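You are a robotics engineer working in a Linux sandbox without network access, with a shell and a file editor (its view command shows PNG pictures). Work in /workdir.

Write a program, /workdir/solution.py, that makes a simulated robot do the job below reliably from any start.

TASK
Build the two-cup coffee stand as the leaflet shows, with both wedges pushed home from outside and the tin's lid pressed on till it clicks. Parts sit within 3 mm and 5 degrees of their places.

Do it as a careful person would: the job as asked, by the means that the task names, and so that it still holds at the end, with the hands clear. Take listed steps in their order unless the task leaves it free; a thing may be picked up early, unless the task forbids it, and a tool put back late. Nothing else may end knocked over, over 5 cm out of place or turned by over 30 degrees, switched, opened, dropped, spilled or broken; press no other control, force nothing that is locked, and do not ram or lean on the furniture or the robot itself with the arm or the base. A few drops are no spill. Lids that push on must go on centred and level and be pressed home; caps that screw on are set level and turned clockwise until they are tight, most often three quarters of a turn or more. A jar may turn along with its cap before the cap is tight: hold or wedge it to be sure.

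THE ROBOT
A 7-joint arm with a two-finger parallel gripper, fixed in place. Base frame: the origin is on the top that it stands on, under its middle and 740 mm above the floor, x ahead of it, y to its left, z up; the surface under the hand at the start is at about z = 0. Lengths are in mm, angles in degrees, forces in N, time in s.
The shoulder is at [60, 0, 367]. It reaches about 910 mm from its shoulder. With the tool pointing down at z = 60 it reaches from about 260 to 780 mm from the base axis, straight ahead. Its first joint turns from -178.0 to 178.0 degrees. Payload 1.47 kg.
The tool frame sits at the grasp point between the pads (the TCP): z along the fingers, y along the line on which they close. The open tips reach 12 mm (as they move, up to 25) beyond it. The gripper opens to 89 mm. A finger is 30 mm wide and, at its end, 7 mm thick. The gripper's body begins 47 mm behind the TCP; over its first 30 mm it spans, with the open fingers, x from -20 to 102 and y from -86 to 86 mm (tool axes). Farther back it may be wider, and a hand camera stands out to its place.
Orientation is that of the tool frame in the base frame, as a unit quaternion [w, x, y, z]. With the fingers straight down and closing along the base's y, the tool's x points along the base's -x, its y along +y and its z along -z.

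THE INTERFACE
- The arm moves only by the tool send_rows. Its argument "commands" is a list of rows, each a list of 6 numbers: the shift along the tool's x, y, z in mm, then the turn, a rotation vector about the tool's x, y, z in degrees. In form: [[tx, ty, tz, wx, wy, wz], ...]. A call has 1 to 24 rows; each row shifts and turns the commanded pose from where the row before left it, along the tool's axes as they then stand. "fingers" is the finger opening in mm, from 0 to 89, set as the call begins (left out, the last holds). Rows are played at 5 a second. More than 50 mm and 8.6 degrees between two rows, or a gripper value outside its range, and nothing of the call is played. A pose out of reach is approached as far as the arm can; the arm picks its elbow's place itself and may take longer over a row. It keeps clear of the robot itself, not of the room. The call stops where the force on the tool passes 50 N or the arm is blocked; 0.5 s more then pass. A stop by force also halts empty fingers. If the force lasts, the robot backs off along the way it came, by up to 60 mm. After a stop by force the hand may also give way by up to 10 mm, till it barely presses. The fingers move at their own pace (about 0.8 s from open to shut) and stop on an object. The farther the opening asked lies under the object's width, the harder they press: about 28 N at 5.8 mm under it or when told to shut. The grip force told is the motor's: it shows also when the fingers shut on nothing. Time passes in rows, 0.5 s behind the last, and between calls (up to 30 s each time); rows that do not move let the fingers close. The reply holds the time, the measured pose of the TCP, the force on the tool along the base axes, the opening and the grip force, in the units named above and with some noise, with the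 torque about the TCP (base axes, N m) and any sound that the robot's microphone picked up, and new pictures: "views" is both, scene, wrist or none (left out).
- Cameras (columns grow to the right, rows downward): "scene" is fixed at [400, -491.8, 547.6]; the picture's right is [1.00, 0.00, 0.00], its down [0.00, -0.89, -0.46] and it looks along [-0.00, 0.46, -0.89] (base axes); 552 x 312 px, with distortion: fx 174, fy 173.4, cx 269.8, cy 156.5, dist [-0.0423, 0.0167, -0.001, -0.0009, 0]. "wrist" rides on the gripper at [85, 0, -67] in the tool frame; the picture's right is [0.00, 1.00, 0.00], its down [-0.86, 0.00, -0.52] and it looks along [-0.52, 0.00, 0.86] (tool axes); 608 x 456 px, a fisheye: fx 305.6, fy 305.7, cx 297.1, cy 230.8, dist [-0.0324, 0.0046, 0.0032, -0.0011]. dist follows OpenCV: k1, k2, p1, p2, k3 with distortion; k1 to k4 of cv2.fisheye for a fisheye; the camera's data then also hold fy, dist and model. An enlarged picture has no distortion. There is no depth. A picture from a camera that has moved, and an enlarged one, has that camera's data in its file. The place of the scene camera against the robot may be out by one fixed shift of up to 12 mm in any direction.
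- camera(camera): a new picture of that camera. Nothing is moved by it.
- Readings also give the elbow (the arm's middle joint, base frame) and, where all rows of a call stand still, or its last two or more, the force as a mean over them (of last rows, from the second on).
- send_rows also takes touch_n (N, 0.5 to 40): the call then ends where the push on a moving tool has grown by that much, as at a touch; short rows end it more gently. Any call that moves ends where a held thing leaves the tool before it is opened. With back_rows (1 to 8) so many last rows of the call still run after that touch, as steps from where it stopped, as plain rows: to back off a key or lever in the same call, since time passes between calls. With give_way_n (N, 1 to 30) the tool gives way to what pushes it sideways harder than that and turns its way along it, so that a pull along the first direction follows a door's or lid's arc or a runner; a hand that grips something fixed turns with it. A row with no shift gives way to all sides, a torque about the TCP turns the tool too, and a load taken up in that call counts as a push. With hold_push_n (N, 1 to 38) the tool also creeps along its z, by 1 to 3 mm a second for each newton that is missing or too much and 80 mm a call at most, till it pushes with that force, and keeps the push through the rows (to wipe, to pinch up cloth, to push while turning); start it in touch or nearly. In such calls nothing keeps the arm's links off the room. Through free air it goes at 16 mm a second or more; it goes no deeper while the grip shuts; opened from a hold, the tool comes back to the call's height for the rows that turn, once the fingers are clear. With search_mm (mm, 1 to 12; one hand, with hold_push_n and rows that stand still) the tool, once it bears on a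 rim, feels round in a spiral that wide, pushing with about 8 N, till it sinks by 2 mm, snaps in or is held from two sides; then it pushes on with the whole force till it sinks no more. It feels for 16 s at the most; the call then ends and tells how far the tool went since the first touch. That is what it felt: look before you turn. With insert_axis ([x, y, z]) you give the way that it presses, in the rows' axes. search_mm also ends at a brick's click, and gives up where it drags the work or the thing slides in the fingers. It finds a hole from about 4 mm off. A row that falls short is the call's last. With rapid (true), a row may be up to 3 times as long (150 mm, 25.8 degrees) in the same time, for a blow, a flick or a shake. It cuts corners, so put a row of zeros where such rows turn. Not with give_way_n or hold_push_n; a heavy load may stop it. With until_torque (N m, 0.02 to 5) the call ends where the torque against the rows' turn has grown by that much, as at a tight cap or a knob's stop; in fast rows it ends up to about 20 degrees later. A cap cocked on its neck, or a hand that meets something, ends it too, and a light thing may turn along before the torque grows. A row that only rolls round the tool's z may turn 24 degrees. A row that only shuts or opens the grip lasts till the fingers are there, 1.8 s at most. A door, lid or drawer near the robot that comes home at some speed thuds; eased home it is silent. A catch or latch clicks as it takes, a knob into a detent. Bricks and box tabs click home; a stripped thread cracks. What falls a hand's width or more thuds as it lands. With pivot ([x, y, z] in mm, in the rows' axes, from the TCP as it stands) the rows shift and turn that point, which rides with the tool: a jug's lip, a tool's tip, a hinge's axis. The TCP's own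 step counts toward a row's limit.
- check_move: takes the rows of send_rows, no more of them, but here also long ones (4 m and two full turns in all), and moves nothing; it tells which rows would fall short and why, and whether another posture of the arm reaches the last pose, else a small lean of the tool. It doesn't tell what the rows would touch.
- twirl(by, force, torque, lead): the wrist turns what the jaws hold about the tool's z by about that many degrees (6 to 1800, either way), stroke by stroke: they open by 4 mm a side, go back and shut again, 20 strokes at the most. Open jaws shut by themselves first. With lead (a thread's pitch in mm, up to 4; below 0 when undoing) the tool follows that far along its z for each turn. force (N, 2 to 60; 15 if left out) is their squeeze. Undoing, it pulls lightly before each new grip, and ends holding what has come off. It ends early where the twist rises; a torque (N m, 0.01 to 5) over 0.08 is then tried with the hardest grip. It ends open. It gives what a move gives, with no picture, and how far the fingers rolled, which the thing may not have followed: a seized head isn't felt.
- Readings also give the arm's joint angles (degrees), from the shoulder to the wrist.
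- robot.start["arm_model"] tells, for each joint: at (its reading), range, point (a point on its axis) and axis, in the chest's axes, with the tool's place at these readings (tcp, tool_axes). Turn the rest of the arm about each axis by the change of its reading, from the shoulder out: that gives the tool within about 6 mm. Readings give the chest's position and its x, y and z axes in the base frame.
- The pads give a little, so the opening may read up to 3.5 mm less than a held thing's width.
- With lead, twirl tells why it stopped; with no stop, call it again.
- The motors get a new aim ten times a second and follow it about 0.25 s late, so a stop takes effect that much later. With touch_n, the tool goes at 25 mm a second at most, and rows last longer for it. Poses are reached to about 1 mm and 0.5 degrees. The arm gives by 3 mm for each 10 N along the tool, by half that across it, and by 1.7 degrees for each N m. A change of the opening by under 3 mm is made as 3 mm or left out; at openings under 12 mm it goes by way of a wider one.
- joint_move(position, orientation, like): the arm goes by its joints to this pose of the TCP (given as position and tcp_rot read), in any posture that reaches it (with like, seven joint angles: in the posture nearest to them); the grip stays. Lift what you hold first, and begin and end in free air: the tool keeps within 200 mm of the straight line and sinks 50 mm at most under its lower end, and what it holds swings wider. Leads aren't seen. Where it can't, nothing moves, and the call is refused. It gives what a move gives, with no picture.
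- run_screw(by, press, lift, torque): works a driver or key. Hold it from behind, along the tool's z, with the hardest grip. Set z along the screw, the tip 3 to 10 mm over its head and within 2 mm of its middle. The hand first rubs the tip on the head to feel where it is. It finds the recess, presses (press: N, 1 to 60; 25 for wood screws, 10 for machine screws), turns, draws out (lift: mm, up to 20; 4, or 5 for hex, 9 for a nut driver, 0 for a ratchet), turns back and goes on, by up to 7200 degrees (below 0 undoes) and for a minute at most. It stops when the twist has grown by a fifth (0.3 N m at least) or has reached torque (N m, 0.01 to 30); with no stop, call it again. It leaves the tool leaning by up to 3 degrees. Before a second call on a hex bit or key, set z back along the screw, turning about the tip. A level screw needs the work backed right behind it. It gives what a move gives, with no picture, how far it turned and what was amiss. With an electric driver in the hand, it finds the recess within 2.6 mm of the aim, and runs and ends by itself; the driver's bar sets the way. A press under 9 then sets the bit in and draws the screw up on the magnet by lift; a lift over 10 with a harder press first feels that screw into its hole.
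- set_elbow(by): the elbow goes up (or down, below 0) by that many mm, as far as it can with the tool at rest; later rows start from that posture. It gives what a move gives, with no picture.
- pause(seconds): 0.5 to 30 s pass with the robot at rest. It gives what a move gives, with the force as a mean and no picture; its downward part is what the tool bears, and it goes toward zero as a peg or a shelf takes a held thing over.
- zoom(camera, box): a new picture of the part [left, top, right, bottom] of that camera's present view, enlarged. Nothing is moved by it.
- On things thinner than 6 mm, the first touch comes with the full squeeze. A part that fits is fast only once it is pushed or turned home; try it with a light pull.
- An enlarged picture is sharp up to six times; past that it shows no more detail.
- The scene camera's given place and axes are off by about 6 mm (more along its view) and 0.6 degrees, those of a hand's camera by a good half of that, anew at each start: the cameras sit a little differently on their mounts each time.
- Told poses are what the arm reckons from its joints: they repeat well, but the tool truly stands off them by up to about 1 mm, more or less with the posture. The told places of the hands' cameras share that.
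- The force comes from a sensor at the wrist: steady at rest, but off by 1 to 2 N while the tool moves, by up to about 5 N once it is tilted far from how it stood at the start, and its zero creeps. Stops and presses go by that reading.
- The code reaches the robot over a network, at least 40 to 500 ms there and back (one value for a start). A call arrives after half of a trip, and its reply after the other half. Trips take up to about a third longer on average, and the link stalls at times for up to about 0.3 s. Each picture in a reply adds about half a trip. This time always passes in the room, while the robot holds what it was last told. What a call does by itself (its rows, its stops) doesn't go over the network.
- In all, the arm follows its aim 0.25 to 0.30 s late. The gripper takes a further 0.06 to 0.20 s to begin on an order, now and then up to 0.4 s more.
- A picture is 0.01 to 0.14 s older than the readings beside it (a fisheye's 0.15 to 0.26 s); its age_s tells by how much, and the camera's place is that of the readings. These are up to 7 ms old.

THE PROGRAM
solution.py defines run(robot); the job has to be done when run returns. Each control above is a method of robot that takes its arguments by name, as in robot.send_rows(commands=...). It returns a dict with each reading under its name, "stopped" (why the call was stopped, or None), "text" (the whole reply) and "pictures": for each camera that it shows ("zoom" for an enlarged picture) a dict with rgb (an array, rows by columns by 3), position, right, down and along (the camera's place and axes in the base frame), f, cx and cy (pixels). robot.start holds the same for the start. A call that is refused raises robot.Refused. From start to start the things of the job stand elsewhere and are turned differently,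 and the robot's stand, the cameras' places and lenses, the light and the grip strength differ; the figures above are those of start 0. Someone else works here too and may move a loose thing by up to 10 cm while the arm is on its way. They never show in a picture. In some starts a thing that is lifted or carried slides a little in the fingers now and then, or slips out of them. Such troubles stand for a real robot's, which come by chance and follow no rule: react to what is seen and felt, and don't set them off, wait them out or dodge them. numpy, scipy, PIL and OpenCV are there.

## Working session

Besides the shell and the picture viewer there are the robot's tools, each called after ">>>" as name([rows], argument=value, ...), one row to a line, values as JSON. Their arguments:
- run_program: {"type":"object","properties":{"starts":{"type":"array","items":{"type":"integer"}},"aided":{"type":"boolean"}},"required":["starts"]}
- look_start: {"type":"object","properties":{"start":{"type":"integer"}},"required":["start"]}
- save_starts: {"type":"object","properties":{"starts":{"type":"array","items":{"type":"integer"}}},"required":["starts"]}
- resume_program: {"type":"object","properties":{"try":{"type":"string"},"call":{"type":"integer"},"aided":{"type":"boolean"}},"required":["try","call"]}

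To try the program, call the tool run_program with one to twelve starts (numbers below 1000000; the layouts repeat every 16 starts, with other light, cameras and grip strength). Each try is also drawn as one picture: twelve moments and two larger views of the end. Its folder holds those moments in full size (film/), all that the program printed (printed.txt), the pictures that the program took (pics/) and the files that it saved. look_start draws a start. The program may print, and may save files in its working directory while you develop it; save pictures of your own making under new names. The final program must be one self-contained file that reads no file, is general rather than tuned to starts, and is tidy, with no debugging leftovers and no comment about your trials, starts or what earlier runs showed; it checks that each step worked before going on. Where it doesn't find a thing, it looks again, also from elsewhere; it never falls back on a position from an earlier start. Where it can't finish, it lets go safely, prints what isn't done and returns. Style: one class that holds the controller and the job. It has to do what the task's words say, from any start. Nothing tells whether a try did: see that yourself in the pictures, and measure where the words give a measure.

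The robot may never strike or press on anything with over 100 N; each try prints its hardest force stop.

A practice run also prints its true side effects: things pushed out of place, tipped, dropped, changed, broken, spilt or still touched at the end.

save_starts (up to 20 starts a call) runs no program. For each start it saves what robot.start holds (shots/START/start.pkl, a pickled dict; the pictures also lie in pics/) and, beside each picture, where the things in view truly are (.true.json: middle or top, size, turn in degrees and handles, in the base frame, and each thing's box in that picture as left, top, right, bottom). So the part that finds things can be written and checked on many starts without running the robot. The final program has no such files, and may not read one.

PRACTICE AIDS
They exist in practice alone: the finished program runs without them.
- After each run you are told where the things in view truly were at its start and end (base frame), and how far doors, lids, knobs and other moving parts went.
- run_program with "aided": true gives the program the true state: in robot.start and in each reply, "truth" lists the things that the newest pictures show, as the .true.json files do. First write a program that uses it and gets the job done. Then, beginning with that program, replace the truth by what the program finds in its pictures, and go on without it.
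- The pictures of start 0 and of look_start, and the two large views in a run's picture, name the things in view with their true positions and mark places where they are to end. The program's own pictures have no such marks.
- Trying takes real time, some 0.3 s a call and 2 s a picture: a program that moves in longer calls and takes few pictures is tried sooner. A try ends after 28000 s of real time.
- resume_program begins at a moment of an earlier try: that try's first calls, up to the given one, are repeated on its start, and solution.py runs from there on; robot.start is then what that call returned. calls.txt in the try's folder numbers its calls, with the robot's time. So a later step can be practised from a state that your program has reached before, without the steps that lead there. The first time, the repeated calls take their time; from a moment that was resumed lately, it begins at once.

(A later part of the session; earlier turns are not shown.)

```bash
cd /workdir && cat src/d_job.py
```

```text
    # ------------------------------------------------------------ planning

    def hover(self, T):
        """The pose from which the hand comes down to T."""
        return self.within_reach(T @ pose(z=-85))

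    def grip_room(self, grip, T, others, opening=None):
        """The room that the hand has at the tool pose T and on its way there; below 0 where it cannot get there."""
        opened, shut = hand_shape(opening or grip.opening), hand_shape(grip.width)
        if lowest(shut, T) < 1 or apply(T, opened.pieces[-3])[:, 2].min() < 8:
            return -1
        room = self.room(opened, T, others)
        if room < 0 or self.posture(T) is None or self.posture(T @ pose(z=-25)) is None:
            return -1
        hover = self.hover(T)
        if hover is None:
            return -1
        for shape, at in [(shut, T), (opened, T @ pose(z=-25))] + [(opened, raised(hover, by)) for by in (0, 70, 140)]:
            if room > 0:
                room = self.room(shape, at, others, room)
        return room

    def strain(self, T):
        """A cost for a wrist that is wound far round."""
        joints = self.posture(T)
        return np.inf if joints is None else max(0, abs(joints[6]) - 60) / 25

    def spin_for(self, part, grip):
        """The turn about its own axis that a part is best put in with, or None if the hand has no room there."""
        options, seat, fit = [], self.base.T @ part.place, FITS[part.kind]
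        for spin in SPINS.get(part.kind, (0,)):
            T = raised(seat, grip.drop) @ pose(yaw=spin) @ grip.T
            over = raised(T, fit.depth + 45)
            if part.kind == "wedge":
                T, over = shifted(T, -14 * seat[:3, 0]), shifted(over, -46 * seat[:3, 0])
            room = self.grip_room(grip, T, self.others(part), grip.width + 6)
            if room > 0.3 and self.posture(over) is not None:
                if not spin and part.kind not in ROUND:
                    return 0
                options.append((self.strain(T) - min(room, 12), spin))
        return min(options)[1] if options else None

    def choose_grip(self, part, refused):
        """The best grip for a part where it lies now; its spin is None if the part has to be set down again."""
        best, least = None, np.inf
        for grip in grips_for(part.kind, part.T):
            if grip.cost >= least:
                break
            if grip.number in refused or not fits_round(part.kind, grip):
                continue
            room = self.grip_room(grip, part.T @ grip.T, self.others(part))
            if room < 1:
                continue
            cost, grip.spin = grip.cost + 2 * max(0, 10 - room) + self.strain(part.T @ grip.T), None
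            if cost < least and grip.final and part.place is not None:
                grip.spin = self.spin_for(part, grip)
                cost += 30 if grip.spin is None else 25 * (grip.spin != 0 and part.kind in FRONTED)
            if cost < least and grip.spin is None:
                cost += way_down(part.shape, part.T, grip)[1]
            if cost < least:
                best, least = grip, cost
        if best is None:
            raise RuntimeError(f"the hand has no room to take the {part.kind}")
        return best

    def final_grips(self, part, T):
        """The grips that take a part which lies like T straight to its place."""
        return [grip for grip in grips_for(part.kind, T)
                if grip.final and (not grip.lean or tilt_of(T) > 45) and fits_round(part.kind, grip)
                and (part.place is None or part.kind in ROUND or self.spin_for(part, grip) is not None)]

    def with_stand(self, part):
        """The other things, and those that the finished stand will add."""
        return self.others(part) + [self.thing(kind, self.base.T @ place) for kind, place in STEPS]

    @staticmethod
    def spots(area, near, inner=230, step=20):
        """Points of an area of the table that are within easy reach, the nearest to a point first."""
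        spots = grid(range(-300, 700, step), range(-800, 800, step), 0)
        reach = norm((spots - SHOULDER)[:, :2], axis=1)
        spots = spots[(depth_outside(spots, area) < 0) & (reach > inner) & (reach < 620), :2]
        return spots[np.argsort(norm(spots - near[:2], axis=1))]

    def free_spot(self, part, grip, origin):
        """A pose on the table, near the origin, where this grip can put a part and a better one can take it."""
        others, crowd = self.others(part), self.with_stand(part)
        attitude = way_down(part.shape, origin, grip)[0]
        finals = self.final_grips(part, grounded(part.shape, attitude))
        for wanted in (45, 25, 12):
            for spot in self.spots(self.field, origin[:3, 3], 400):
                for turn in sorted(range(-150, 181, 30), key=abs):
                    T = pose(*spot, 0, turn) @ attitude
                    if self.room(part.shape, T, crowd, wanted) < wanted:
                        if part.shape.radius > 60:
                            continue
                        break
                    if self.grip_room(grip, T @ grip.T, others) > min(wanted, 10) - 2 and (not finals or any(
                            self.grip_room(final, T @ final.T, crowd) > min(wanted, 20) - 2 for final in finals)):
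                        return T
        raise RuntimeError(f"there is no free spot for the {part.kind}")

    def drag_spot(self, part, grip, origin):
        """A pose on the table to which a part can be dragged with this grip, and where a better grip has room."""
        others, finals = self.others(part), self.final_grips(part, origin)
        for wanted in (18, 10, 3):
            for spot in self.spots(self.table, origin[:3, 3], 230, 10)[:400]:
                T = pose(*spot, 0, yaw_of(origin))
                if (all(self.room(part.shape, between(origin, T, share), others) > share * wanted
                        for share in (1, 0.6, 0.3))
                        and self.grip_room(grip, T @ grip.T, others) > 2
                        and any(self.grip_room(final, T @ final.T, others) > min(wanted, 10) for final in finals)):
                    return T
        raise RuntimeError(f"there is no free spot for the {part.kind}")

    # ------------------------------------------------------------ taking

    def pick(self, part):
        """Takes a part and lifts it clear."""
        refused, just_found = set(), False
        for _ in range(8):
            grip, planned = self.choose_grip(part, refused), part.T
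            self.fingers(grip.opening)
            self.travel(self.hover(part.T @ grip.T))
            reach = 25 if part.kind == "board" else 8
            seen = self.measure(part, self.close_up(part, reach + 6), reach, TURNS.get(part.kind, (0,)))
            if not (seen or just_found):
                self.find_again(part, apply(part.T, part.shape.middle))
                just_found = apart(part.shape, part.T, planned) < 4
                continue
            if apart(part.shape, part.T, planned) > 6:
                continue
            hover, T = self.aim, part.T @ grip.T
            if not self.feasible(rows_along(hover, T @ pose(z=-25), 20) + rows_along(T @ pose(z=-25), T, 13)):
                refused.add(grip.number)
                continue
            there = self.move(T @ pose(z=-25), touch=4) and self.move(T, touch=4)
            if there and self.grasp(part, grip, just_found):
                if not self.dragged(part, grip):
                    self.lift(part)
                return
            self.fingers(grip.opening)
            self.move(T @ pose(z=min(-25, (inv(T) @ self.aim)[2, 3])))
            self.move(hover)
            self.look_round(part)
            just_found = apart(part.shape, part.T, planned) < 4
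            if just_found and not there:
                refused.add(grip.number)
        raise RuntimeError(f"the {part.kind} could not be taken")

    @staticmethod
    def dragged(part, grip):
        """A board that cannot be lifted to its place from where it lies is dragged to where it can."""
        return part.kind == "board" and grip.spin is None

    def look_round(self, part):
        """Measures a part and its loose neighbours anew."""
        near = apply(part.T, part.shape.middle)
        self.find_again(part, near)
        for other in self.others(part):
            middle = apply(other.T, other.shape.middle)
            if other.kind in LOOSE and other.seat is None and norm(middle - near) < 160 and not self.confirm(other):
                self.find_again(other, middle)

    def grasp(self, part, grip, just_found):
        """Shuts the fingers on the part if it is still between them."""
        planned = part.T
        seen = self.measure(part, self.close_up(part), spread=(1, 1, 0, 0, 0, 1), least=0.33)
        if not (seen or just_found) or apart(part.shape, part.T, planned) > 2.5:
            return False
        self.fingers(grip.width + 1.5 if self.dragged(part, grip) else 0)
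        if not grip.width - 5.5 < self.width < grip.width + 2.5:
            return False
        in_hand = inv(self.tool) @ part.T
        in_hand[1, 3] -= (in_hand @ grip.T)[1, 3]
        in_hand = in_hand @ grip.aligned
        self.held, part.seat = Record(part=part, T=in_hand, width=self.width, grip=grip, origin=part.T), None
        return True

    def lift(self, part):
        """Draws the held part out of where it stands, and backs away along the fingers."""
        in_slot = lowest(part.shape, part.T) > 2
        self.go(raised(self.aim, FITS[part.kind].depth + 10) if in_slot else self.aim @ pose(z=-25), touch=20, pace=8)
        self.go(self.within_reach(self.aim @ pose(z=-60)), pace=25)

    def measure_held(self):
        """Measures how the part sits in the fingers, where it may have slid or swung; gives how well it showed."""
        part, grip = self.held.part, self.held.grip
        view = self.close_up(part, 20)
        expected, pads = view.tool @ self.held.T, view.tool @ pose(z=tip_reach(grip.width) - 8, roll=90)
        part.T, best = self.fit(part, expected, [view], pads, (0.5, 0.5, 0.3, 0.2, 0.3, 0.3))
        first = best
        if best < 0.85:
            seeds = [turned(expected, pads, turn) for turn in (1.5, -1.5, *range(-21, 22, 3)) if turn]
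            seeds += [expected @ pose(yaw=turn) for turn in range(-16, 17, 4) if turn and part.kind == "cup"]
            slid, swung = self.search(part, [view], [expected], pads, 25), self.search(part, [view], seeds, pads, 16)
            for start in slid + swung[:12]:
                T, score = self.fit(part, start, [view], pads, (1, 1, 0.3, 0.2, 0.3, 0.7))
                change = T @ inv(expected)
                slide = apply(change, pads[:3, 3]) - pads[:3, 3]
                score -= 0.04 + 0.008 * (norm([*slide[:2], max(0, slide[2])]) + norm(untwist(change)[3:]))
                if score > max(best, 0.35):
                    part.T, best = T, score
        self.last_fit = Record(T=part.T, share=best, first=first, view=view, expected=expected, pads=pads)
        self.held.T = inv(view.tool) @ part.T
        return best

    def over_bare_table(self, goal):
        """The tool's pose, moved sideways till the camera has nothing but the table behind the held part."""
        part, others = self.held.part, self.others(self.held.part)
        eye, middle = apply(goal, self.mount[:3, 3]), apply(goal @ self.held.T, part.shape.middle)
        behind = eye + (middle - eye) * eye[2] / max(eye[2] - middle[2], 1)
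        for wanted in (60, 40, 25):
            for spot in self.spots(self.table, behind):
                T = shifted(goal, np.r_[spot, 0] - behind * [1, 1, 0])
                if (self.room(SHAPES["dish"], pose(*spot), others, wanted) >= wanted and self.posture(T) is not None
                        and self.room(hand_shape(40), T, others) > 20 < self.room(part.shape, T @ self.held.T, others)):
                    return T
        return goal

    def release(self):
        """Lets go, at first so little that the part comes to rest between the pads, and takes the hand back."""
        grip, self.held = self.held.grip, None
        self.send([[0.0] * 6] * 6, fingers=min(89, self.width + 3.1))
        self.fingers(grip.width + 7)
        self.go(self.aim @ pose(z=-25), pace=12)
        self.fingers(grip.opening)
        self.go(self.within_reach(self.aim @ pose(z=-55)))

    def fetch(self, part):
        """Sets the held part down at a free spot, more upright if it had fallen over."""
        origin = self.held.origin
        spot = self.free_spot(part, self.held.grip, origin)
        self.travel(self.hover(spot @ inv(self.held.T)))
        self.measure_held()
        self.go(spot @ inv(self.held.T) @ pose(z=-25), touch=4)
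        self.set_down(spot)
        if tilt_of(origin) > 10:
            self.find_again(part, apply(part.T, part.shape.middle), stood=False)

    def drag(self, part):
        """Slides the board over the table, by the fingers loose in its holes or by their tips pressed on its top."""
        origin, pressing = self.held.origin, self.held.grip.width > 80
        way = (self.drag_spot(part, self.held.grip, origin) - origin)[:3, 3]
        if pressing:
            self.move(raised(self.aim, -8), touch=3, pace=2)
        self.move(raised(self.aim, -4 if pressing else 3.5))
        start = self.aim
        for share in np.linspace(0.25, 1, 4):
            self.move(shifted(start, share * way), touch=20 if pressing else 12, pace=10)
        if pressing:
            self.move(raised(self.aim, 12), pace=5)
        part.T = shifted(origin, (self.tool - start)[:3, 3] * [1, 1, 0])
        self.release()

    def set_down(self, T):
        """Lowers the held part till it stands at about this pose, and lets go."""
        part, goal = self.held.part, T @ inv(self.held.T)
        if self.move(raised(goal, 5), touch=4):
            self.move(raised(goal, -3), touch=3, pace=1.5)
        part.T = shifted(T, (part.T - T)[:3, 3] * [1, 1, 0])
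        self.release()

    # ------------------------------------------------------------ putting in

    def holder(self, kind, place):
        """The thing on the stand that takes a kind at a place."""
        parts = [thing for thing in self.things if thing.kind == HOLDERS.get(kind) and thing.place is not None]
        return min(parts, key=lambda part: norm((part.place - place)[:3, 3]), default=self.base)

    def seat_of(self, part):
        """Where a part has to go, measured on what it goes into."""
        nominal, holder, was = self.base.T @ part.place, self.holder(part.kind, part.place), self.base.T
        if part.kind in ("rail", "board"):
            return nominal
        view = self.snap(nominal[:3, 3], 85 if holder is self.base else 60)
        if not self.measure(holder, view, spread=(1, 1, 0, 0, 0, 0.1), frame=nominal, least=0.4):
            self.measure(holder, view, reach=8, turns=(0, 1, -1, 2, -2), frame=nominal, least=0.5)
        if holder is self.base:
            self.follow_base(was)
            return self.base.T @ part.place
        seat = holder.T @ inv(holder.place) @ part.place
        if holder.kind in ROUND:
            return shifted(nominal, (seat - nominal)[:3, 3] * ([0.5, 0.5, 1] if part.kind in WITH_PLAY else 1))
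        return seat

    def follow_base(self, was):
        """Moves what is built on the base along with it."""
        for part in self.things:
            if part.seat is not None:
                part.T, part.seat = self.base.T @ inv(was) @ part.T, self.base.T @ inv(was) @ part.seat

    def bring(self, over, low):
        """Measures the held part in the fingers and carries it by the pose over to the pose low."""
        self.travel(over @ inv(self.held.T))
        if self.held.part.kind == "upright" or self.measure_held() < 0.6:
            self.travel(self.over_bare_table(self.aim))
            self.measure_held()
            self.travel(over @ inv(self.held.T))
        self.go(low @ inv(self.held.T), touch=4)

    def put(self, part):
        """Carries the held part to its seat, feels it in and presses it home."""
        fit, spin = FITS[part.kind], pose(yaw=self.held.grip.spin)
        seat = self.base.T @ part.place @ spin
        self.bring(raised(seat, fit.depth + 45), raised(seat, fit.depth + 14))
        seat = self.seat_of(part) @ spin
        self.sounds = []
        self.feel_in(part, seat)
        if part.kind in WITH_PLAY:
            self.move(shifted(self.aim, [*(seat - part.T)[:2, 3], 1.5]))
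        self.press(part, seat)
        part.T, part.seat, part.tries = seat, seat, part.tries + 1
        self.release()

    def feel_in(self, part, seat):
        """Lowers the held part; where it catches on a rim, lifts it a little and tries beside that."""
        fit = FITS[part.kind]
        goal, level, steps = seat @ inv(self.held.T), fit.depth, (9, 6, 4, 2)
        for beside in RAIL_SEARCH if part.kind == "rail" else SEARCH:
            for height in steps:
                self.go(raised(goal, level + height), touch=6)
                miss = apply(seat, [*beside, fit.lead]) - apply(part.T, [0, 0, fit.lead])
                goal = shifted(goal, 0.6 * miss * [1, 1, 0])
            self.move(raised(goal, -2), touch=4, pace=2 if level < 20 else 3.5)
            level, steps = (part.T - seat)[2, 3], (2.5, 1.5)
            if level < fit.inside + self.held.grip.drop:
                return
        raise RuntimeError(f"the {part.kind} does not go in")

    def press(self, part, seat):
        """Presses the held part home; the arm gives way, so it is sent some way deeper than the seat.

        The rail may have slid down in the fingers unseen, and then seems to stop short.
        """
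        fit = FITS[part.kind]
        slack = fit.inside if part.kind == "rail" else 3.5 + self.held.grip.drop
        self.move(raised(self.aim, (seat - part.T)[2, 3] - 0.5 * fit.push - 3), touch=fit.push, pace=1 + fit.push / 30)
        if (part.T - seat)[2, 3] > slack or part.kind == "lid" and "snap" not in self.sounds:
            raise RuntimeError(f"the {part.kind} does not go home")

    def put_wedge(self, part):
        """Slides the held wedge into its hole from outside, as far as it goes freely.

        The uprights sway under the push, so a short way is checked against where the hole then is.
        """
        seat, holder = self.base.T @ part.place, self.holder(part.kind, part.place)
        self.bring(seat @ pose(-46, 0, 50), seat @ pose(-46, 0, 12))
        seat, stood, height = self.seat_of(part), holder.T, 1.2
        for beside in (0, 1.5, -1.5, 3, -3):
            if not self.move(seat @ pose(-43, beside, height) @ inv(self.held.T), touch=4, pace=4):
                height = min(5, (inv(seat) @ part.T)[2, 3] + 1)
            self.move(seat @ pose(-14, beside, height) @ inv(self.held.T), touch=3, pace=2.5)
            entered = (inv(seat) @ part.T)[0, 3] > -27 or (inv(self.seat_of(part)) @ part.T)[0, 3] > -32
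            holder.T = stood
            if entered:
                part.seat = seat
                self.release()
                return
            self.move(seat @ pose(-43, beside, height) @ inv(self.held.T), touch=8)
        raise RuntimeError("the wedge does not go in")

    def squeeze_home(self, part, seat):
        """Squeezes a wedge home against its tenon, since a plain push would slide the whole stand.

        The hand leans, so that the outer finger pushes low on the head while the inner one clears the wedge's tip.
        """
        def astride(opening, lean, slack=0):
            sine, cosine = np.sin(np.radians(lean)), np.cos(np.radians(lean))
            height = max(4, 14 - opening * sine)
            outer_tip = pose(18 + slack - (opening - (23.5 - height) * sine) / cosine, 0, height, pitch=-lean)
            return seat @ outer_tip @ pose(opening / 2) @ attitude @ pose(z=-tip_reach(opening))

        def squeeze(lean, home):
            widths, under = [np.inf] * 3, 7
            while self.width > home + 0.8 and widths[-3] - self.width > 0.7:
                widths.append(self.width)
                goal = astride(max(self.width - 3.5, home), lean)
                self.send(rows_along(self.aim, goal, 40) + [[0.0] * 6], fingers=self.width - under)
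                self.aim, under = goal, min(12, under + 2 * (widths[-1] - self.width < 1.5))

        attitude = min(pointing_down(90), pointing_down(-90), key=lambda T: self.strain(raised(seat @ T, 30)))
        self.fingers(80)
        self.travel(raised(astride(80, 11, 4), 55))
        self.go(astride(80, 11, 4), touch=4)
        self.go(astride(80, 11, 1))
        for _ in range(3):
            squeeze(11, 36.5)
            self.fingers(self.width + 6)
            self.go(astride(self.width, 0, 2))
            squeeze(0, 34)
            self.fingers(0)
            home = self.width < 34.8
            self.fingers(self.width + 12)
            if home:
                break
            self.go(astride(self.width, 11, 2))
        part.T, part.seat, part.tries = seat, seat, part.tries + 1
        self.go(raised(self.aim, 65))

    def seated(self, part):
        """Looks whether a part sits in its seat; more loosely for those that their slots leave no choice."""
        view, turns = self.close_up(part, 12), (0,) if part.kind in ROUND else (0, 4, -4)
        if part.kind == "scoop":
            leans = [part.seat @ pose(pitch=pitch, roll=roll) for pitch in (0, 2, -2, 4, -4) for roll in (0, 3.5, -3.5)]
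            part.T = max((self.fit(part, T, [view], part.seat, (0.5, 0.5, 0.5, 2, 2, 2)) for T in leans),
                         key=lambda fit: fit[1] - 0.015 * tilt_of(fit[0]))[0]
        if not self.measure(part, view, 8, turns, (2, 2, 1, 2, 2, 2)):
            raise RuntimeError(f"the {part.kind} is not seen in its place")
        turn = untwist(inv(part.seat) @ part.T)[3:] if part.kind not in ROUND else tilt_of(part.T)
        facing = part.kind not in FRONTED or abs(yaw_of(inv(self.base.T @ part.place) @ part.seat)) < 10
        slack = 2 if part.kind in ("upright", "rail", "board", "lid") or part.tries > 2 else 1
        self.report(part)
        return facing and apart(part.shape, part.T, part.seat) < 2.5 * slack and norm(turn) < 3.5 * slack

    # ------------------------------------------------------------ the job

    def persist(self, part, attempt):
        """Repeats an attempt on a part till it gives True, and gets over the troubles on the way."""
        troubles, recovered = [], True
        for _ in range(16):
            try:
                if not recovered:
                    self.recover(part, troubles[-1])
                recovered = True
                if attempt(part):
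                    return
            except RuntimeError as trouble:
                troubles, recovered = troubles + [trouble], False
                if len(troubles) > 5:
                    raise
        raise RuntimeError(f"the {part.kind} does not stay in its place")

    def recover(self, part, trouble):
        """Backs away after a trouble, and looks for the part if it is no longer in the hand."""
        print(f"Trying again, since {trouble}.")
        self.aim = lost_at = self.tool
        clear = self.within_reach(raised(self.aim, 50))
        if clear is not None:
            self.move(clear, touch=15)
        was = self.base.T
        if self.confirm(self.base) and norm((self.base.T - was)[:3, 3]) + abs(yaw_of(inv(was) @ self.base.T)) > 1.5:
            self.follow_base(was)
        else:
            self.base.T = was
        if not self.held:
            self.find_again(part, apply(lost_at, [0, 0, 30]))

    def advance(self, part):
        """Takes a part a step nearer to its place; True once it is seen to sit there."""
        if not self.held:
            if part.seat is not None and self.seated(part):
                return True
            seat = self.base.T @ part.place if part.seat is None else part.seat
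            off = apply(inv(seat), part.T[:3, 3])
            if part.kind == "wedge" and -34 < off[0] < 5 and norm(off[1:]) < 6:
                self.squeeze_home(part, seat)
                return False
            self.pick(part)
        if self.dragged(part, self.held.grip):
            self.drag(part)
        elif self.held.grip.spin is None:
            self.fetch(part)
        elif part.kind == "wedge":
            self.put_wedge(part)
        else:
            self.put(part)
        return False

    def clear_away(self, part):
        """Takes a part away if the growing stand would leave the hand no room to take it; True once it has room."""
        if not self.held:
            crowd = self.with_stand(part)
            if any(self.grip_room(grip, part.T @ grip.T, crowd) > 8 for grip in self.final_grips(part, part.T)):
                return True
            self.pick(part)
        self.fetch(part)
        return tilt_of(part.T) < 10

    def verify(self, part):
        """Looks whether a part is still in its place, and puts it back if not."""
        was = part.T
        if not self.confirm(part):
            self.find_again(part, apply(was, part.shape.middle))
        if apart(part.shape, part.T, was) > 4:
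            self.persist(part, self.advance)
        else:
            part.T = was

    def install(self, kind, place):
        """Takes the nearest part of a kind to a place, once that which is to hold it is seen to be there."""
        holder = self.holder(kind, place)
        if holder.kind in ROUND:
            self.verify(holder)
        parts = [thing for thing in self.things if thing.kind == kind and thing.place is None]
        part = min(parts, key=lambda thing: norm((thing.T - self.base.T @ place)[:2, 3]))
        part.place = place
        self.persist(part, self.advance)

    def clear_wedges(self):
        for wedge in [thing for thing in self.things if thing.kind == "wedge"]:
            self.persist(wedge, self.clear_away)

    def review(self, *kinds):
        """Looks once more at parts that only stand in the stand."""
        for part in [thing for thing in self.things if thing.kind in kinds and thing.seat is not None]:
            self.verify(part)

    def withdraw(self):
        """Puts a part that is still held back where it was taken, and lifts the hand well clear."""
        self.aim = self.tool
        if self.held:
            origin = self.held.origin
            self.travel(raised(origin, FITS[self.held.part.kind].depth + 20) @ inv(self.held.T))
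            self.set_down(origin)
        self.go(self.within_reach(raised(self.aim, max(0, 380 + self.hang(self.aim) - self.aim[2, 3]))), touch=15)

    def build(self):
        to_do = list(STEPS)
        try:
            self.survey()
            while to_do:
                if len(to_do) == len(STEPS) - 2:
                    self.clear_wedges()
                if to_do[0][0] == "board":
                    self.review("cup")
                self.install(*to_do[0])
                to_do.pop(0)
            self.review("scoop", "lid", "crest", "sock")
        except Exception as trouble:
            print(f"Not done, since {trouble}. Still to put in: {', '.join(kind for kind, _ in to_do) or 'that part'}.")
        try:
            self.withdraw()
        except (RuntimeError, self.robot.Refused) as trouble:
            print(f"The hand stays where it is, since {trouble}.")
```

```bash
cd /workdir && cat src/c_class.py
```

```text
class CoffeeStand:
    """The controller and the job."""

    def __init__(self, robot):
        self.robot = robot
        model = robot.start["arm_model"]
        chest = np.array(robot.start["chest position"], float)
        self.arm = Record(axes=unit(np.array(model["axis"], float)), points=np.array(model["point"]) + chest,
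                          at=np.array(model["at"]), limits=np.array(model["range"]),
                          tool=rotated(Rotation.from_matrix(np.array(model["tool_axes"]).T), model["tcp"] + chest))
        self.sounds = []
        self.note(robot.start)
        self.aim = self.tool
        self.fisheye = robot.start["pictures"]["wrist"]
        self.mount = inv(self.tool) @ camera_pose(self.fisheye)
        self.calibrated = False
        self.camera_error = np.zeros(6)
        self.surroundings = [self.thing("robot", pose())]
        self.things = []
        self.base = None
        self.clutter = 260
        self.held = None

    @staticmethod
    def thing(kind, T):
        """A thing at the pose T. Its place is told from the base; its seat is where it was put in, so many times."""
        return Record(kind=kind, shape=SHAPES[kind], T=T, place=None, seat=None, tries=0)

    # ------------------------------------------------------------ the arm's reach

    def forward(self, joints):
        """The tool's pose at these joint angles, and a point on each joint's axis and its direction."""
        T, points, axes = np.eye(4), [], []
        turns = Rotation.from_rotvec(self.arm.axes * (joints - self.arm.at)[:, None], degrees=True).as_matrix()
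        for axis, point, turn in zip(self.arm.axes, self.arm.points, turns):
            points.append(apply(T, point))
            axes.append(T[:3, :3] @ axis)
            link = np.eye(4)
            link[:3, :3], link[:3, 3] = turn, point - turn @ point
            T = T @ link
        return T @ self.arm.tool, np.array(points), np.array(axes)

    def posture(self, T):
        """Joint angles for a pose, with the elbow up and room left at every joint; None where there are none."""
        low, high = self.arm.limits.T
        wrist = apply(T, [0, 0, -247]) - SHOULDER
        bearing = np.degrees(np.arctan2(wrist[1], wrist[0]))
        joints = np.array([bearing, 0, 0, 125, 0, 45, wrap(bearing + 90 - yaw_of(T @ pose(yaw=90)) + 180)])
        joints = np.clip(joints, low + 10, high - 10)
        for _ in range(40):
            tool, points, axes = self.forward(joints)
            error = np.r_[T[:3, 3] - tool[:3, 3], 3.5 * untwist(T @ inv(tool))[3:]]
            jacobian = np.radians(np.vstack([np.cross(axes, tool[:3, 3] - points).T, 200 * axes.T]))
            wish = np.array([*joints[:2], 0, *joints[3:6], np.clip(joints[6], low[6] + 25, high[6] - 25)])
            weight = np.where(wish != joints, 0.01, 0)
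            step = np.linalg.solve(jacobian.T @ jacobian + np.diag(weight + 0.004),
                                   jacobian.T @ error + weight * (wish - joints))
            joints = np.clip(joints + step * min(1, 20 / np.abs(step).max()), low, high)
            if np.abs(step).max() < 0.2:
                break
        roomy = (np.minimum(joints - low, high - joints) > [10, 10, 10, 6, 60, 10, 12]).all()
        unfolded = norm((points[5] - SHOULDER)[:2]) > 145 and joints[3] > 44
        return joints if roomy and unfolded and norm(error) < 2 else None

    def within_reach(self, T):
        """The pose, moved to or from the shoulder as far as the arm needs, and turned a little if need be."""
        outward = unit((T[:3, 3] - SHOULDER) * [1, 1, 0])
        if norm((T[:3, 3] - SHOULDER)[:2]) > 450:
            outward = -outward
        for turn in (0, 15, -15):
            for way in range(0, 200, 30 if turn else 15):
                near = shifted(turned(T, pose(*T[:3, 3]), turn), way * outward)
                if self.posture(near) is not None:
                    return near
        return None

    def room(self, shape, T, others, enough=25):
        """The least gap between a shape and the other things."""
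        for other in self.surroundings + others:
            enough = gap(shape, T, other.shape, other.T, enough)
        return enough

    def others(self, part):
        return [thing for thing in self.things if thing is not part]

    # ------------------------------------------------------------ moves

    def note(self, reply):
        w, x, y, z = reply["tcp_rot"]
        self.tool = rotated(Rotation.from_quat([x, y, z, w]), reply["position"])
        self.width = reply["gripper_width"]
        self.reply = reply
        self.sounds.append(reply.get("heard"))

    def send(self, rows, **options):
        self.note(self.robot.send_rows(commands=rows, **options))
        self.carry_along()

    def carry_along(self):
        """Keeps the held part's pose up to date, and notices when it has left the fingers."""
        if self.held:
            self.held.part.T = self.tool @ self.held.T
            if self.width < self.held.width - max(2.5, 0.3 * self.held.width):
                part = self.held.part
                part.T, self.held, self.aim = self.held.origin, None, self.tool
                raise RuntimeError(f"the {part.kind} slipped out of the fingers")

    def move(self, goal, touch=None, pace=40):
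        """Moves straight to the goal, with touch only till the push has grown by so much. True if it got there."""
        start, rows = self.aim, rows_along(self.aim, goal, pace) + [[0.0] * 6]
        for first in range(0, len(rows), 24):
            self.send(rows[first:first + 24], **({"touch_n": touch} if touch else {}))
            if self.reply["stopped"] or norm(self.tool[:3, 3] - goal[:3, 3]) > 6 and first + 24 >= len(rows):
                way = goal[:3, 3] - start[:3, 3]
                self.aim = between(start, goal, np.clip((self.tool - start)[:3, 3] @ way / (way @ way + 1e-9), 0, 1))
                if norm((self.aim - self.tool)[:3, 3]) > 3:
                    self.aim = self.tool
                return False
        self.aim = goal
        return True

    def go(self, goal, touch=None, pace=40):
        """A move through what should be free air."""
        start = self.aim
        if goal is None:
            raise RuntimeError("a pose is out of reach")
        if not self.move(goal, touch, pace):
            reason = self.reply["stopped"] or "out of reach"
            self.move(between(self.aim, start, min(1, 15 / (norm((start - self.aim)[:3, 3]) + 1e-9))))
            raise RuntimeError(f"a move ended early: {reason}")

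    def feasible(self, rows):
        return "fall short" not in self.robot.check_move(commands=rows)["text"]

    def fingers(self, opening):
        self.send([[0.0] * 6] * 2, fingers=float(np.clip(opening, 0, 89)))

    def hang(self, T):
        """How far the hand and what it holds reach below the TCP."""
        points = hand_shape(20).corners
        if self.held:
            points = np.vstack([points, apply(self.held.T, self.held.part.shape.corners)])
        return T[2, 3] - apply(T, points)[:, 2].min()

    def travel(self, goal):
        """Goes to a pose in free air, over everything that stands near the way."""
        if goal is None:
            raise RuntimeError("a pose is out of reach")
        start, way, height = self.aim[:2, 3], (goal - self.aim)[:2, 3], self.clutter
        for thing in self.others(self.held and self.held.part):
            middle = apply(thing.T, thing.shape.middle)[:2]
            nearest = start + way * np.clip((middle - start) @ way / (way @ way + 1e-9), 0, 1)
            if norm(middle - nearest) < 170 + thing.shape.radius:
                height = max(height, highest(thing.shape, thing.T))
        height += 35 + max(self.hang(self.aim), self.hang(goal))
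        up, over = (self.within_reach(raised(T, max(0, height - T[2, 3]))) for T in (self.aim, goal))
        if up is not None and up[2, 3] > self.aim[2, 3] + 1:
            self.go(up)
        self.swing(over)
        if norm(over - goal) > 0.01:
            self.go(goal)

    def swing(self, goal, tries=2):
        """Goes by the joints; where the arm finds no way, in two halves."""
        joints = None if goal is None else self.posture(goal)
        if joints is None:
            raise RuntimeError("a pose is out of reach")
        x, y, z, w = Rotation.from_matrix(goal[:3, :3]).as_quat()
        try:
            self.note(self.robot.joint_move(position=goal[:3, 3].tolist(), orientation=[w, x, y, z],
                                            like=joints.tolist()))
        except self.robot.Refused as refusal:
            if norm((goal - self.aim)[:3, 3]) < 250 and self.feasible(rows_along(self.aim, goal, 150)):
                self.go(goal, pace=30)
                return
            if not tries:
                raise RuntimeError(f"the arm finds no way: {refusal}") from None
            half = self.forward((joints + self.reply["joint angles"]) / 2)[0]
            half = self.within_reach(raised(half, max(0, min(goal[2, 3], self.aim[2, 3]) - half[2, 3])))
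            if half is not None:
                self.swing(half, tries - 1)
            self.swing(goal, tries - 1)
            return
        self.aim = self.tool if self.reply["stopped"] else goal
        self.carry_along()
        if self.reply["stopped"]:
            raise RuntimeError(f"a move ended early: {self.reply['stopped']}")

    # ------------------------------------------------------------ looking

    def snap(self, centre=None, radius=None):
        """A picture of the wrist camera: the whole, or enlarged to show so much round a point."""
        if centre is None:
            picture = self.robot.camera(camera="wrist")["pictures"]["wrist"]
        else:
            camera = self.tool @ self.mount @ twist(self.camera_error)
            height, width = self.fisheye["rgb"].shape[:2]
            half = np.clip(self.fisheye["f"] * np.arctan(radius / norm(centre - camera[:3, 3])), 30, 200)
            u, v = np.clip(project(self.fisheye, camera, centre), half, [width - 1 - half, height - 1 - half])
            corners = [int(u - half), int(v - half), int(u + half), int(v + half)]
            picture = self.robot.zoom(camera="wrist", box=corners)["pictures"]["zoom"]
        told = camera_pose(picture)
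        return Record(lens=picture, rgb=picture["rgb"], log=np.log(picture["rgb"].astype(np.float32) + 25), told=told,
                      camera=told @ twist(self.camera_error), width=self.width,
                      tool=told @ inv(self.mount) if self.calibrated else self.tool)

    def close_up(self, part, margin=8):
        return self.snap(apply(part.T, part.shape.middle), part.shape.radius + margin)

    def viewpoint(self, point, yaw, lean, distance):
        """The tool's pose that shows a point from so far, a little over the picture's middle."""
        T = pointing_down(yaw, lean)
        sight = (T @ self.mount)[:3, :3] @ [0, -0.17, 0.985]
        return shifted(T, point - distance * sight - apply(T, self.mount[:3, 3]))

    def lookout(self, point, side=0):
        """The tool's pose that has the camera high over a point, with side more to one side; None if out of reach."""
        offset = point - SHOULDER
        bearing, reach = np.degrees(np.arctan2(offset[1], offset[0])), norm(offset[:2])
        lean = np.interp(reach, [150, 450, 800], [10, -15, -40]) if not side else np.interp(reach, [500, 800], [0, -20])
        goal = self.viewpoint(point, bearing + 180 + side, lean, 330)
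        for height in (260, 300, 340):
            T = self.within_reach(raised(goal, max(0, height + self.hang(goal) - goal[2, 3])))
            if T is not None and self.room(hand_shape(89), T, [], 15) >= 15:
                return T
        return None

    def views_of(self, point, radius):
        """Enlarged pictures of what lies round a point, from two sides that show it."""
        def screened(goal):
            eye = apply(goal, self.mount[:3, 3])
            near = point + 20 * unit(eye - point)
            return any(hidden(apply(inv(thing.T), [near]), apply(inv(thing.T), eye), planes, 0)[0]
                       for thing in self.surroundings + self.things for planes in thing.shape.planes)

        views, goals = [], [self.lookout(point, side) for side in (40, -40, 100, -100, 0, 150, -150)]
        for goal in sorted((goal for goal in goals if goal is not None), key=screened)[:2]:
            self.travel(goal)
            views.append(self.snap(point, radius))
        return views

    def blockers(self, part, view):
        hand = hand_shape(round(view.width + (2 if self.held else 0)), False)
        return [(hand, view.tool, 1.5)] + [(other.shape, other.T, 0.7) for other in self.others(part)]

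    def fit(self, part, T, views, frame, spread, doubts=(1.5, 1, 0.7, 0.5, 0.35, 0.3), finger_views=()):
        """Moves a pose till the part's edges lie on those of the views; gives it and how well they then match.

        The pose changes in the axes of frame, in each of its six ways by about spread at most.
        With views of the open fingers, the camera's place on the hand is fitted too.
        """
        start, change, error, calibrate = T, np.zeros(6), self.camera_error.copy(), bool(finger_views)
        stiffness = 1 / np.maximum(np.r_[spread, np.array([8, 8, 8, 1, 1, 1]) * calibrate], 1e-4) ** 2
        for turn, doubt in enumerate(doubts):
            if turn % 3 == 0:
                outlines = [(view, 1, *outline(part.shape, T, view, self.blockers(part, view))) for view in views]
                outlines += [(view, 0, *outline(FINGERTIPS, view.tool, view, [])) for view in finger_views]
            slopes, offsets, strengths, weights = [], [], [], []
            for view, moves, points, across, along in outlines:
                if len(points) < 25:
                    continue
                at = T if moves else view.tool
                points, across, along = apply(at, points), across @ at[:3, :3].T, along @ at[:3, :3].T
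                offset, strength = edge_offsets(view, points, across, along, doubt)
                slopes.append(np.hstack([moves * levers(points, across, frame), -levers(points, across, view.camera)]))
                offsets.append(offset)
                strengths.append(strength)
                weights.append(np.full(len(points), (400 if moves else 1200) / len(points)))
            if not slopes:
                return start, 0.0
            slopes, offsets, strengths, weights = map(np.concatenate, (slopes, offsets, strengths, weights))
            weights *= strengths / (strengths + 0.1) * np.exp(-0.5 * (offsets / doubt) ** 2)
            step = np.zeros(12)
            for _ in range(4):
                trust = weights / (1 + ((offsets - slopes @ step) / (0.5 * doubt)) ** 2)
                step = np.linalg.solve(slopes.T @ (slopes * trust[:, None]) + np.diag(stiffness),
                                       slopes.T @ (trust * offsets) - stiffness * np.r_[change, error * calibrate])
            change += step[:6]
            T = frame @ twist(change) @ inv(frame) @ start
            if calibrate:
                self.camera_error = error = error + step[6:]
                for view in [*views, *finger_views]:
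                    view.camera = view.told @ twist(error)
        matched = np.clip(strengths / 0.045 - 1, 0, 1) * (np.abs(offsets - slopes @ step) < 0.4)
        return T, evenly(slopes[:, [0, 1, 5]]) @ matched

    def search(self, part, views, seeds, frame, reach, step=1, colour=None):
        """The poses of a part that lies like one of the seeds, but shifted in frame's xy plane; the likeliest first."""
        steps, middle, found = np.arange(-reach, reach + 0.1, step), apply(seeds[0], part.shape.middle), []
        shifts = grid(steps, steps, 0)[:, :2]
        sights = [(view, self.blockers(part, view) if step < 2 else [],
                   *edge_maps(view, norm(middle - view.camera[:3, 3]) / view.lens["f"] / step, colour))
                  for view in views]
        for T in seeds:
            scores = np.mean([edge_scores(part.shape, T, *sight, frame, shifts) for sight in sights], axis=0)
            scores -= 0.03 * norm(shifts, axis=1) / reach
            for rank in range(2):
                best = scores.argmax()
                found.append((scores[best] - 0.03 * rank, shifted(T, frame[:3, :2] @ shifts[best])))
                scores[norm(shifts - shifts[best], axis=1) < 2.5 * step] = -1
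        return [T for _, T in sorted(found, key=lambda pair: -pair[0])]

    def measure(self, part, view, reach=0, turns=(0,), spread=(3, 3, 0, 0, 0, 3), frame=None, least=0.42):
        """Updates a part's pose from a view, searching so far round it. False if its edges are not there."""
        frame = pose(*apply(part.T, part.shape.middle)) if frame is None else frame
        seeds = [turned(part.T, frame, turn) for turn in turns]
        starts = self.search(part, [view], seeds, frame, reach)[:3 + len(seeds)] if reach else []
        fits = [self.fit(part, T, [view], frame, spread) for T in [part.T] + starts]
        T, score = max(fits, key=lambda fit: fit[1] + 0.02 * (fit is fits[0]))
        self.last_fit = Record(T=T, share=score)
        if score < least:
            return False
        part.T = T
        return True

    def calibrate(self):
        """Finds how the camera truly sits on the hand, from views of the fingers and of the base all round."""
        base, views, finger_views = self.base, [], []
        offset = base.T[:3, 3] - SHOULDER
        bearing = np.degrees(np.arctan2(offset[1], offset[0]))
        for side, lean, distance in ((-125, -20, 330), (-50, 0, 350), (15, 20, 380), (115, -15, 340)):
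            goal = self.within_reach(self.viewpoint(base.T[:3, 3], bearing + 180 + side, lean, distance))
            if goal is None:
                continue
            self.travel(goal)
            self.fingers(89)
            views += [self.snap(apply(base.T, [0, y, 0]), 112) for y in (-80, 80)]
            finger_views.append(self.snap())
        self.mount = twist(np.mean([untwist(inv(view.tool) @ view.told) for view in finger_views]
                                   + [untwist(self.mount)], axis=0))
        for view in finger_views:
            view.tool = view.told @ inv(self.mount)
        best = Record(share=0, T=base.T, error=np.zeros(6))
        for start in (pose(), pose(), pose(4, 4), pose(-4, -4), pose(4, -4), pose(-4, 4)):
            T, share = self.fit(base, best.T @ start, views, best.T, (20, 20, 0.2, 0, 0, 5),
                                (5, 5, 4, 3, 3, 2, 2, 1.5, 1, 1, 0.7, 0.5, 0.4, 0.3, 0.3), finger_views)
            if share > best.share + 0.01:
                best = Record(share=share, T=pose(*T[:2, 3], BASE_TOP, yaw_of(T)), error=self.camera_error)
            if best.share > 0.7 and start[0, 3]:
                break
        self.last_fit = best
        self.calibrated = best.share > 0.45
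        base.T, self.camera_error = best.T, best.error * self.calibrated
        return self.calibrated

    # ------------------------------------------------------------ finding

    def scan(self, points, side=0):
        """Whole pictures from over these points of the table."""
        views = []
        self.fingers(89)
        for point in points:
            goal = self.lookout(np.r_[point, 0], side)
            if goal is not None:
                self.travel(goal)
                views.append(self.snap())
                views[-1].colours = colour_maps(views[-1].rgb)
        return views

    def confirm(self, part):
        """Looks from above whether a part is about where it is thought to be, and measures it."""
        if not self.calibrated:
            return self.calibrate()
        goal = self.lookout(apply(part.T, part.shape.middle))
        if goal is None:
            return False
        self.travel(goal)
        turns = np.array(TURNS.get(part.kind, (0, 1.5, -1.5)))
        turns = np.r_[turns, turns + 180] if part.kind == "wedge" else turns
        return self.measure(part, self.close_up(part, 22), 12, turns, least=0.25 if part.kind in RACKS else 0.42)

    def discover(self, kind, views):
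        """Finds a standing thing by its colours, in the views or else in new ones, and confirms it by its edges."""
        part = self.thing(kind, pose())
        self.base = self.base or part
        for side in (None, 0, 60, -60):
            views = views if side is None else self.scan(SCAN, side)
            for view in views:
                view.camera = view.told @ twist(self.camera_error)
            for part.T in likely_poses(kind, views, self.things):
                if self.confirm(part):
                    return part
        raise RuntimeError(f"the {kind} is nowhere to be seen")

    def survey(self):
        """Finds the base, the two racks with what they hold, and the loose parts."""
        views = self.scan(SCAN)
        self.things.append(self.discover("base", views))
        for name, held in RACKS.items():
            rack = self.discover(name, views)
            self.things += [self.thing(kind, rack.T @ place) for kind, place in held]
        self.surroundings.append(self.thing("leaflet and wall", self.things[1].T))
        self.clutter = 120
        for kind in LOOSE:
            self.things.append(self.discover(kind, views))
        self.map_table()

    def map_table(self):
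        """Notes where there is known to be table: among all the things, and among the small loose ones."""
        small = [ring(40, 0, *thing.T[:2, 3], 8) for thing in self.things if thing.kind in LOOSE[1:]]
        every = small + [apply(thing.T, thing.shape.corners) for thing in self.things]
        self.table, self.field = (np.insert(ConvexHull(np.vstack(points)[:, :2]).equations, 2, 0, 1)
                                  for points in (every, small))

    def judge(self, part, start, views, tilt):
        """Fits a pose, free to tilt by about so much, to the views; gives how well it shows in each, and the pose."""
        frame, scores = pose(*apply(start, part.shape.middle)), []
        spread, doubts = (3, 3, 0.7 * tilt, tilt, tilt, 4), (2, 2, 1.5, 1.5, 1, 1, 0.7, 0.5, 0.35)
        T = self.fit(part, start, views, frame, spread, doubts)[0]
        for view in views:
            shown = len(outline(part.shape, T, view, self.blockers(part, view))[0])
            whole = len(outline(part.shape, T, view, [])[0])
            score = self.fit(part, T, [view], frame, (0.7, 0.7, 0, 0, 0, 0), (0.7, 0.5, 0.35, 0.3))[1]
            scores.append(score * min(1, 0.4 + shown / (whole + 1)))
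        possible = lowest(part.shape, T) > -5 and (part.kind != "board" or tilt_of(T) < 90)
        return possible * (min(scores) + np.mean(scores)) / 2, T

    def any_attitude(self, part, views, point, reach):
        """The likeliest poses of a part that lies or leans anyhow near a point, by a search from coarse to fine."""
        def varied(T):
            middle = pose(*apply(T, shape.middle))
            nudge = twist(step * np.r_[0, 0, 1.2, [80 / shape.radius] * 3] * chance.normal(size=6))
            T = middle @ nudge @ inv(middle) @ T
            if step > 2 and chance.random() < 0.4:
                spin, flip = chance.uniform(0, 360), 180 * (chance.random() < 0.3)
                T = T @ pose(*shape.middle, spin, flip) @ pose(*-shape.middle)
            return raised(T, max(0, -2 - lowest(shape, T)))

        shape, chance = part.shape, np.random.default_rng(0)
        seeds = [grounded(shape, rotated(turn)) for turn in Rotation.random(4000, chance)]
        seeds = sorted(seeds, key=lambda T: apply(T, shape.centre)[2] * chance.uniform(0.3, 1))[:1500]
        seeds = [shifted(T, point + [0, 0, chance.uniform(0, 20)]) for T in seeds]
        rounds = ((10, 100), (7, 80), (5, 60), (4, 40), (3, 25), (2, 12), (1.5, 10))
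        for step, keep in rounds[0 if shape.radius > 80 else 2:]:
            best = []
            for T in self.search(part, views, seeds, pose(), reach, step, COLOURS[part.kind]):
                if len(best) < keep and all(np.abs(apply(T - other, shape.corners)).max() > 2 * step for other in best):
                    best.append(T)
            seeds, reach = best + [varied(T) for T in best for _ in range(18)], 2 * step
        return best

    def make_out(self, part, point, seeds, reach, anyhow=False):
        """The pose of a part that lies near a point like one of the seeds, or else anyhow, and how well it shows."""
        views, fits = self.views_of(point, part.shape.radius + reach + 25 * anyhow + 5), [(0, None)]
        if len(views) == 2:
            fits += [self.judge(part, T, views, 1) for T in self.search(part, views, seeds, pose(), reach)[:10]]
            if anyhow and max(score for score, _ in fits) < 0.72:
                floor = np.r_[point[:2], lowest(part.shape, seeds[0])]
                starts = self.any_attitude(part, views, floor, reach + max(20, part.shape.radius / 2))
                fits += [(score - 0.04, T) for score, T in (self.judge(part, T, views, 4) for T in starts)]
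        self.last_fit = Record(views=views, fits=fits)
        return max(fits, key=lambda fit: fit[0])

    def find_again(self, part, near, stood=True):
        """Finds a part that has fallen or been moved near a point: where it stood, in its seat, or lying anyhow.

        A doubtful match counts only once pictures from other sides have shown no better one.
        """
        for T in [part.T] * stood + ([] if part.place is None else [self.base.T @ part.place]):
            middle = apply(T, part.shape.middle)
            if norm((middle - near)[:2]) < 60 + part.shape.radius / 2:
                score, T = self.make_out(part, middle, [T], 8)
                if score > 0.5:
                    part.T = T
                    return
        yaws = np.linspace(0, 360, int(1.5 * part.shape.radius), endpoint=False)
        others, here, best = self.others(part), [near[:2]], (0, None)
        for points, side, enough in ((here, 0, 0.68), (here, 70, 0.6), (here, -70, 0.55),
                                     (SCAN, 0, 0.5), (SCAN, 60, 0.5), (SCAN, -60, 0.5)):
            places = patches(part.kind, self.scan(points, side), others)
            places = sorted(places, key=lambda place: norm((place - near)[:2]))[:4]
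            if side == 70:
                places.append(np.r_[near[:2], level_under(near, others)])
            for place in places:
                seeds = [pose(*place, yaw) @ rest for rest in rests(part.kind)
                         for yaw in (yaws[:1] if part.kind in ROUND and abs(rest[2, 2]) > 0.99 else yaws)]
                found = self.make_out(part, apply(seeds[0], part.shape.middle), seeds, 22, anyhow=True)
                best = max(best, found, key=lambda fit: fit[0])
                if best[0] > 0.68:
                    break
            if best[0] > enough:
                part.T = best[1]
                return
        raise RuntimeError(f"the {part.kind} is nowhere to be seen")
```

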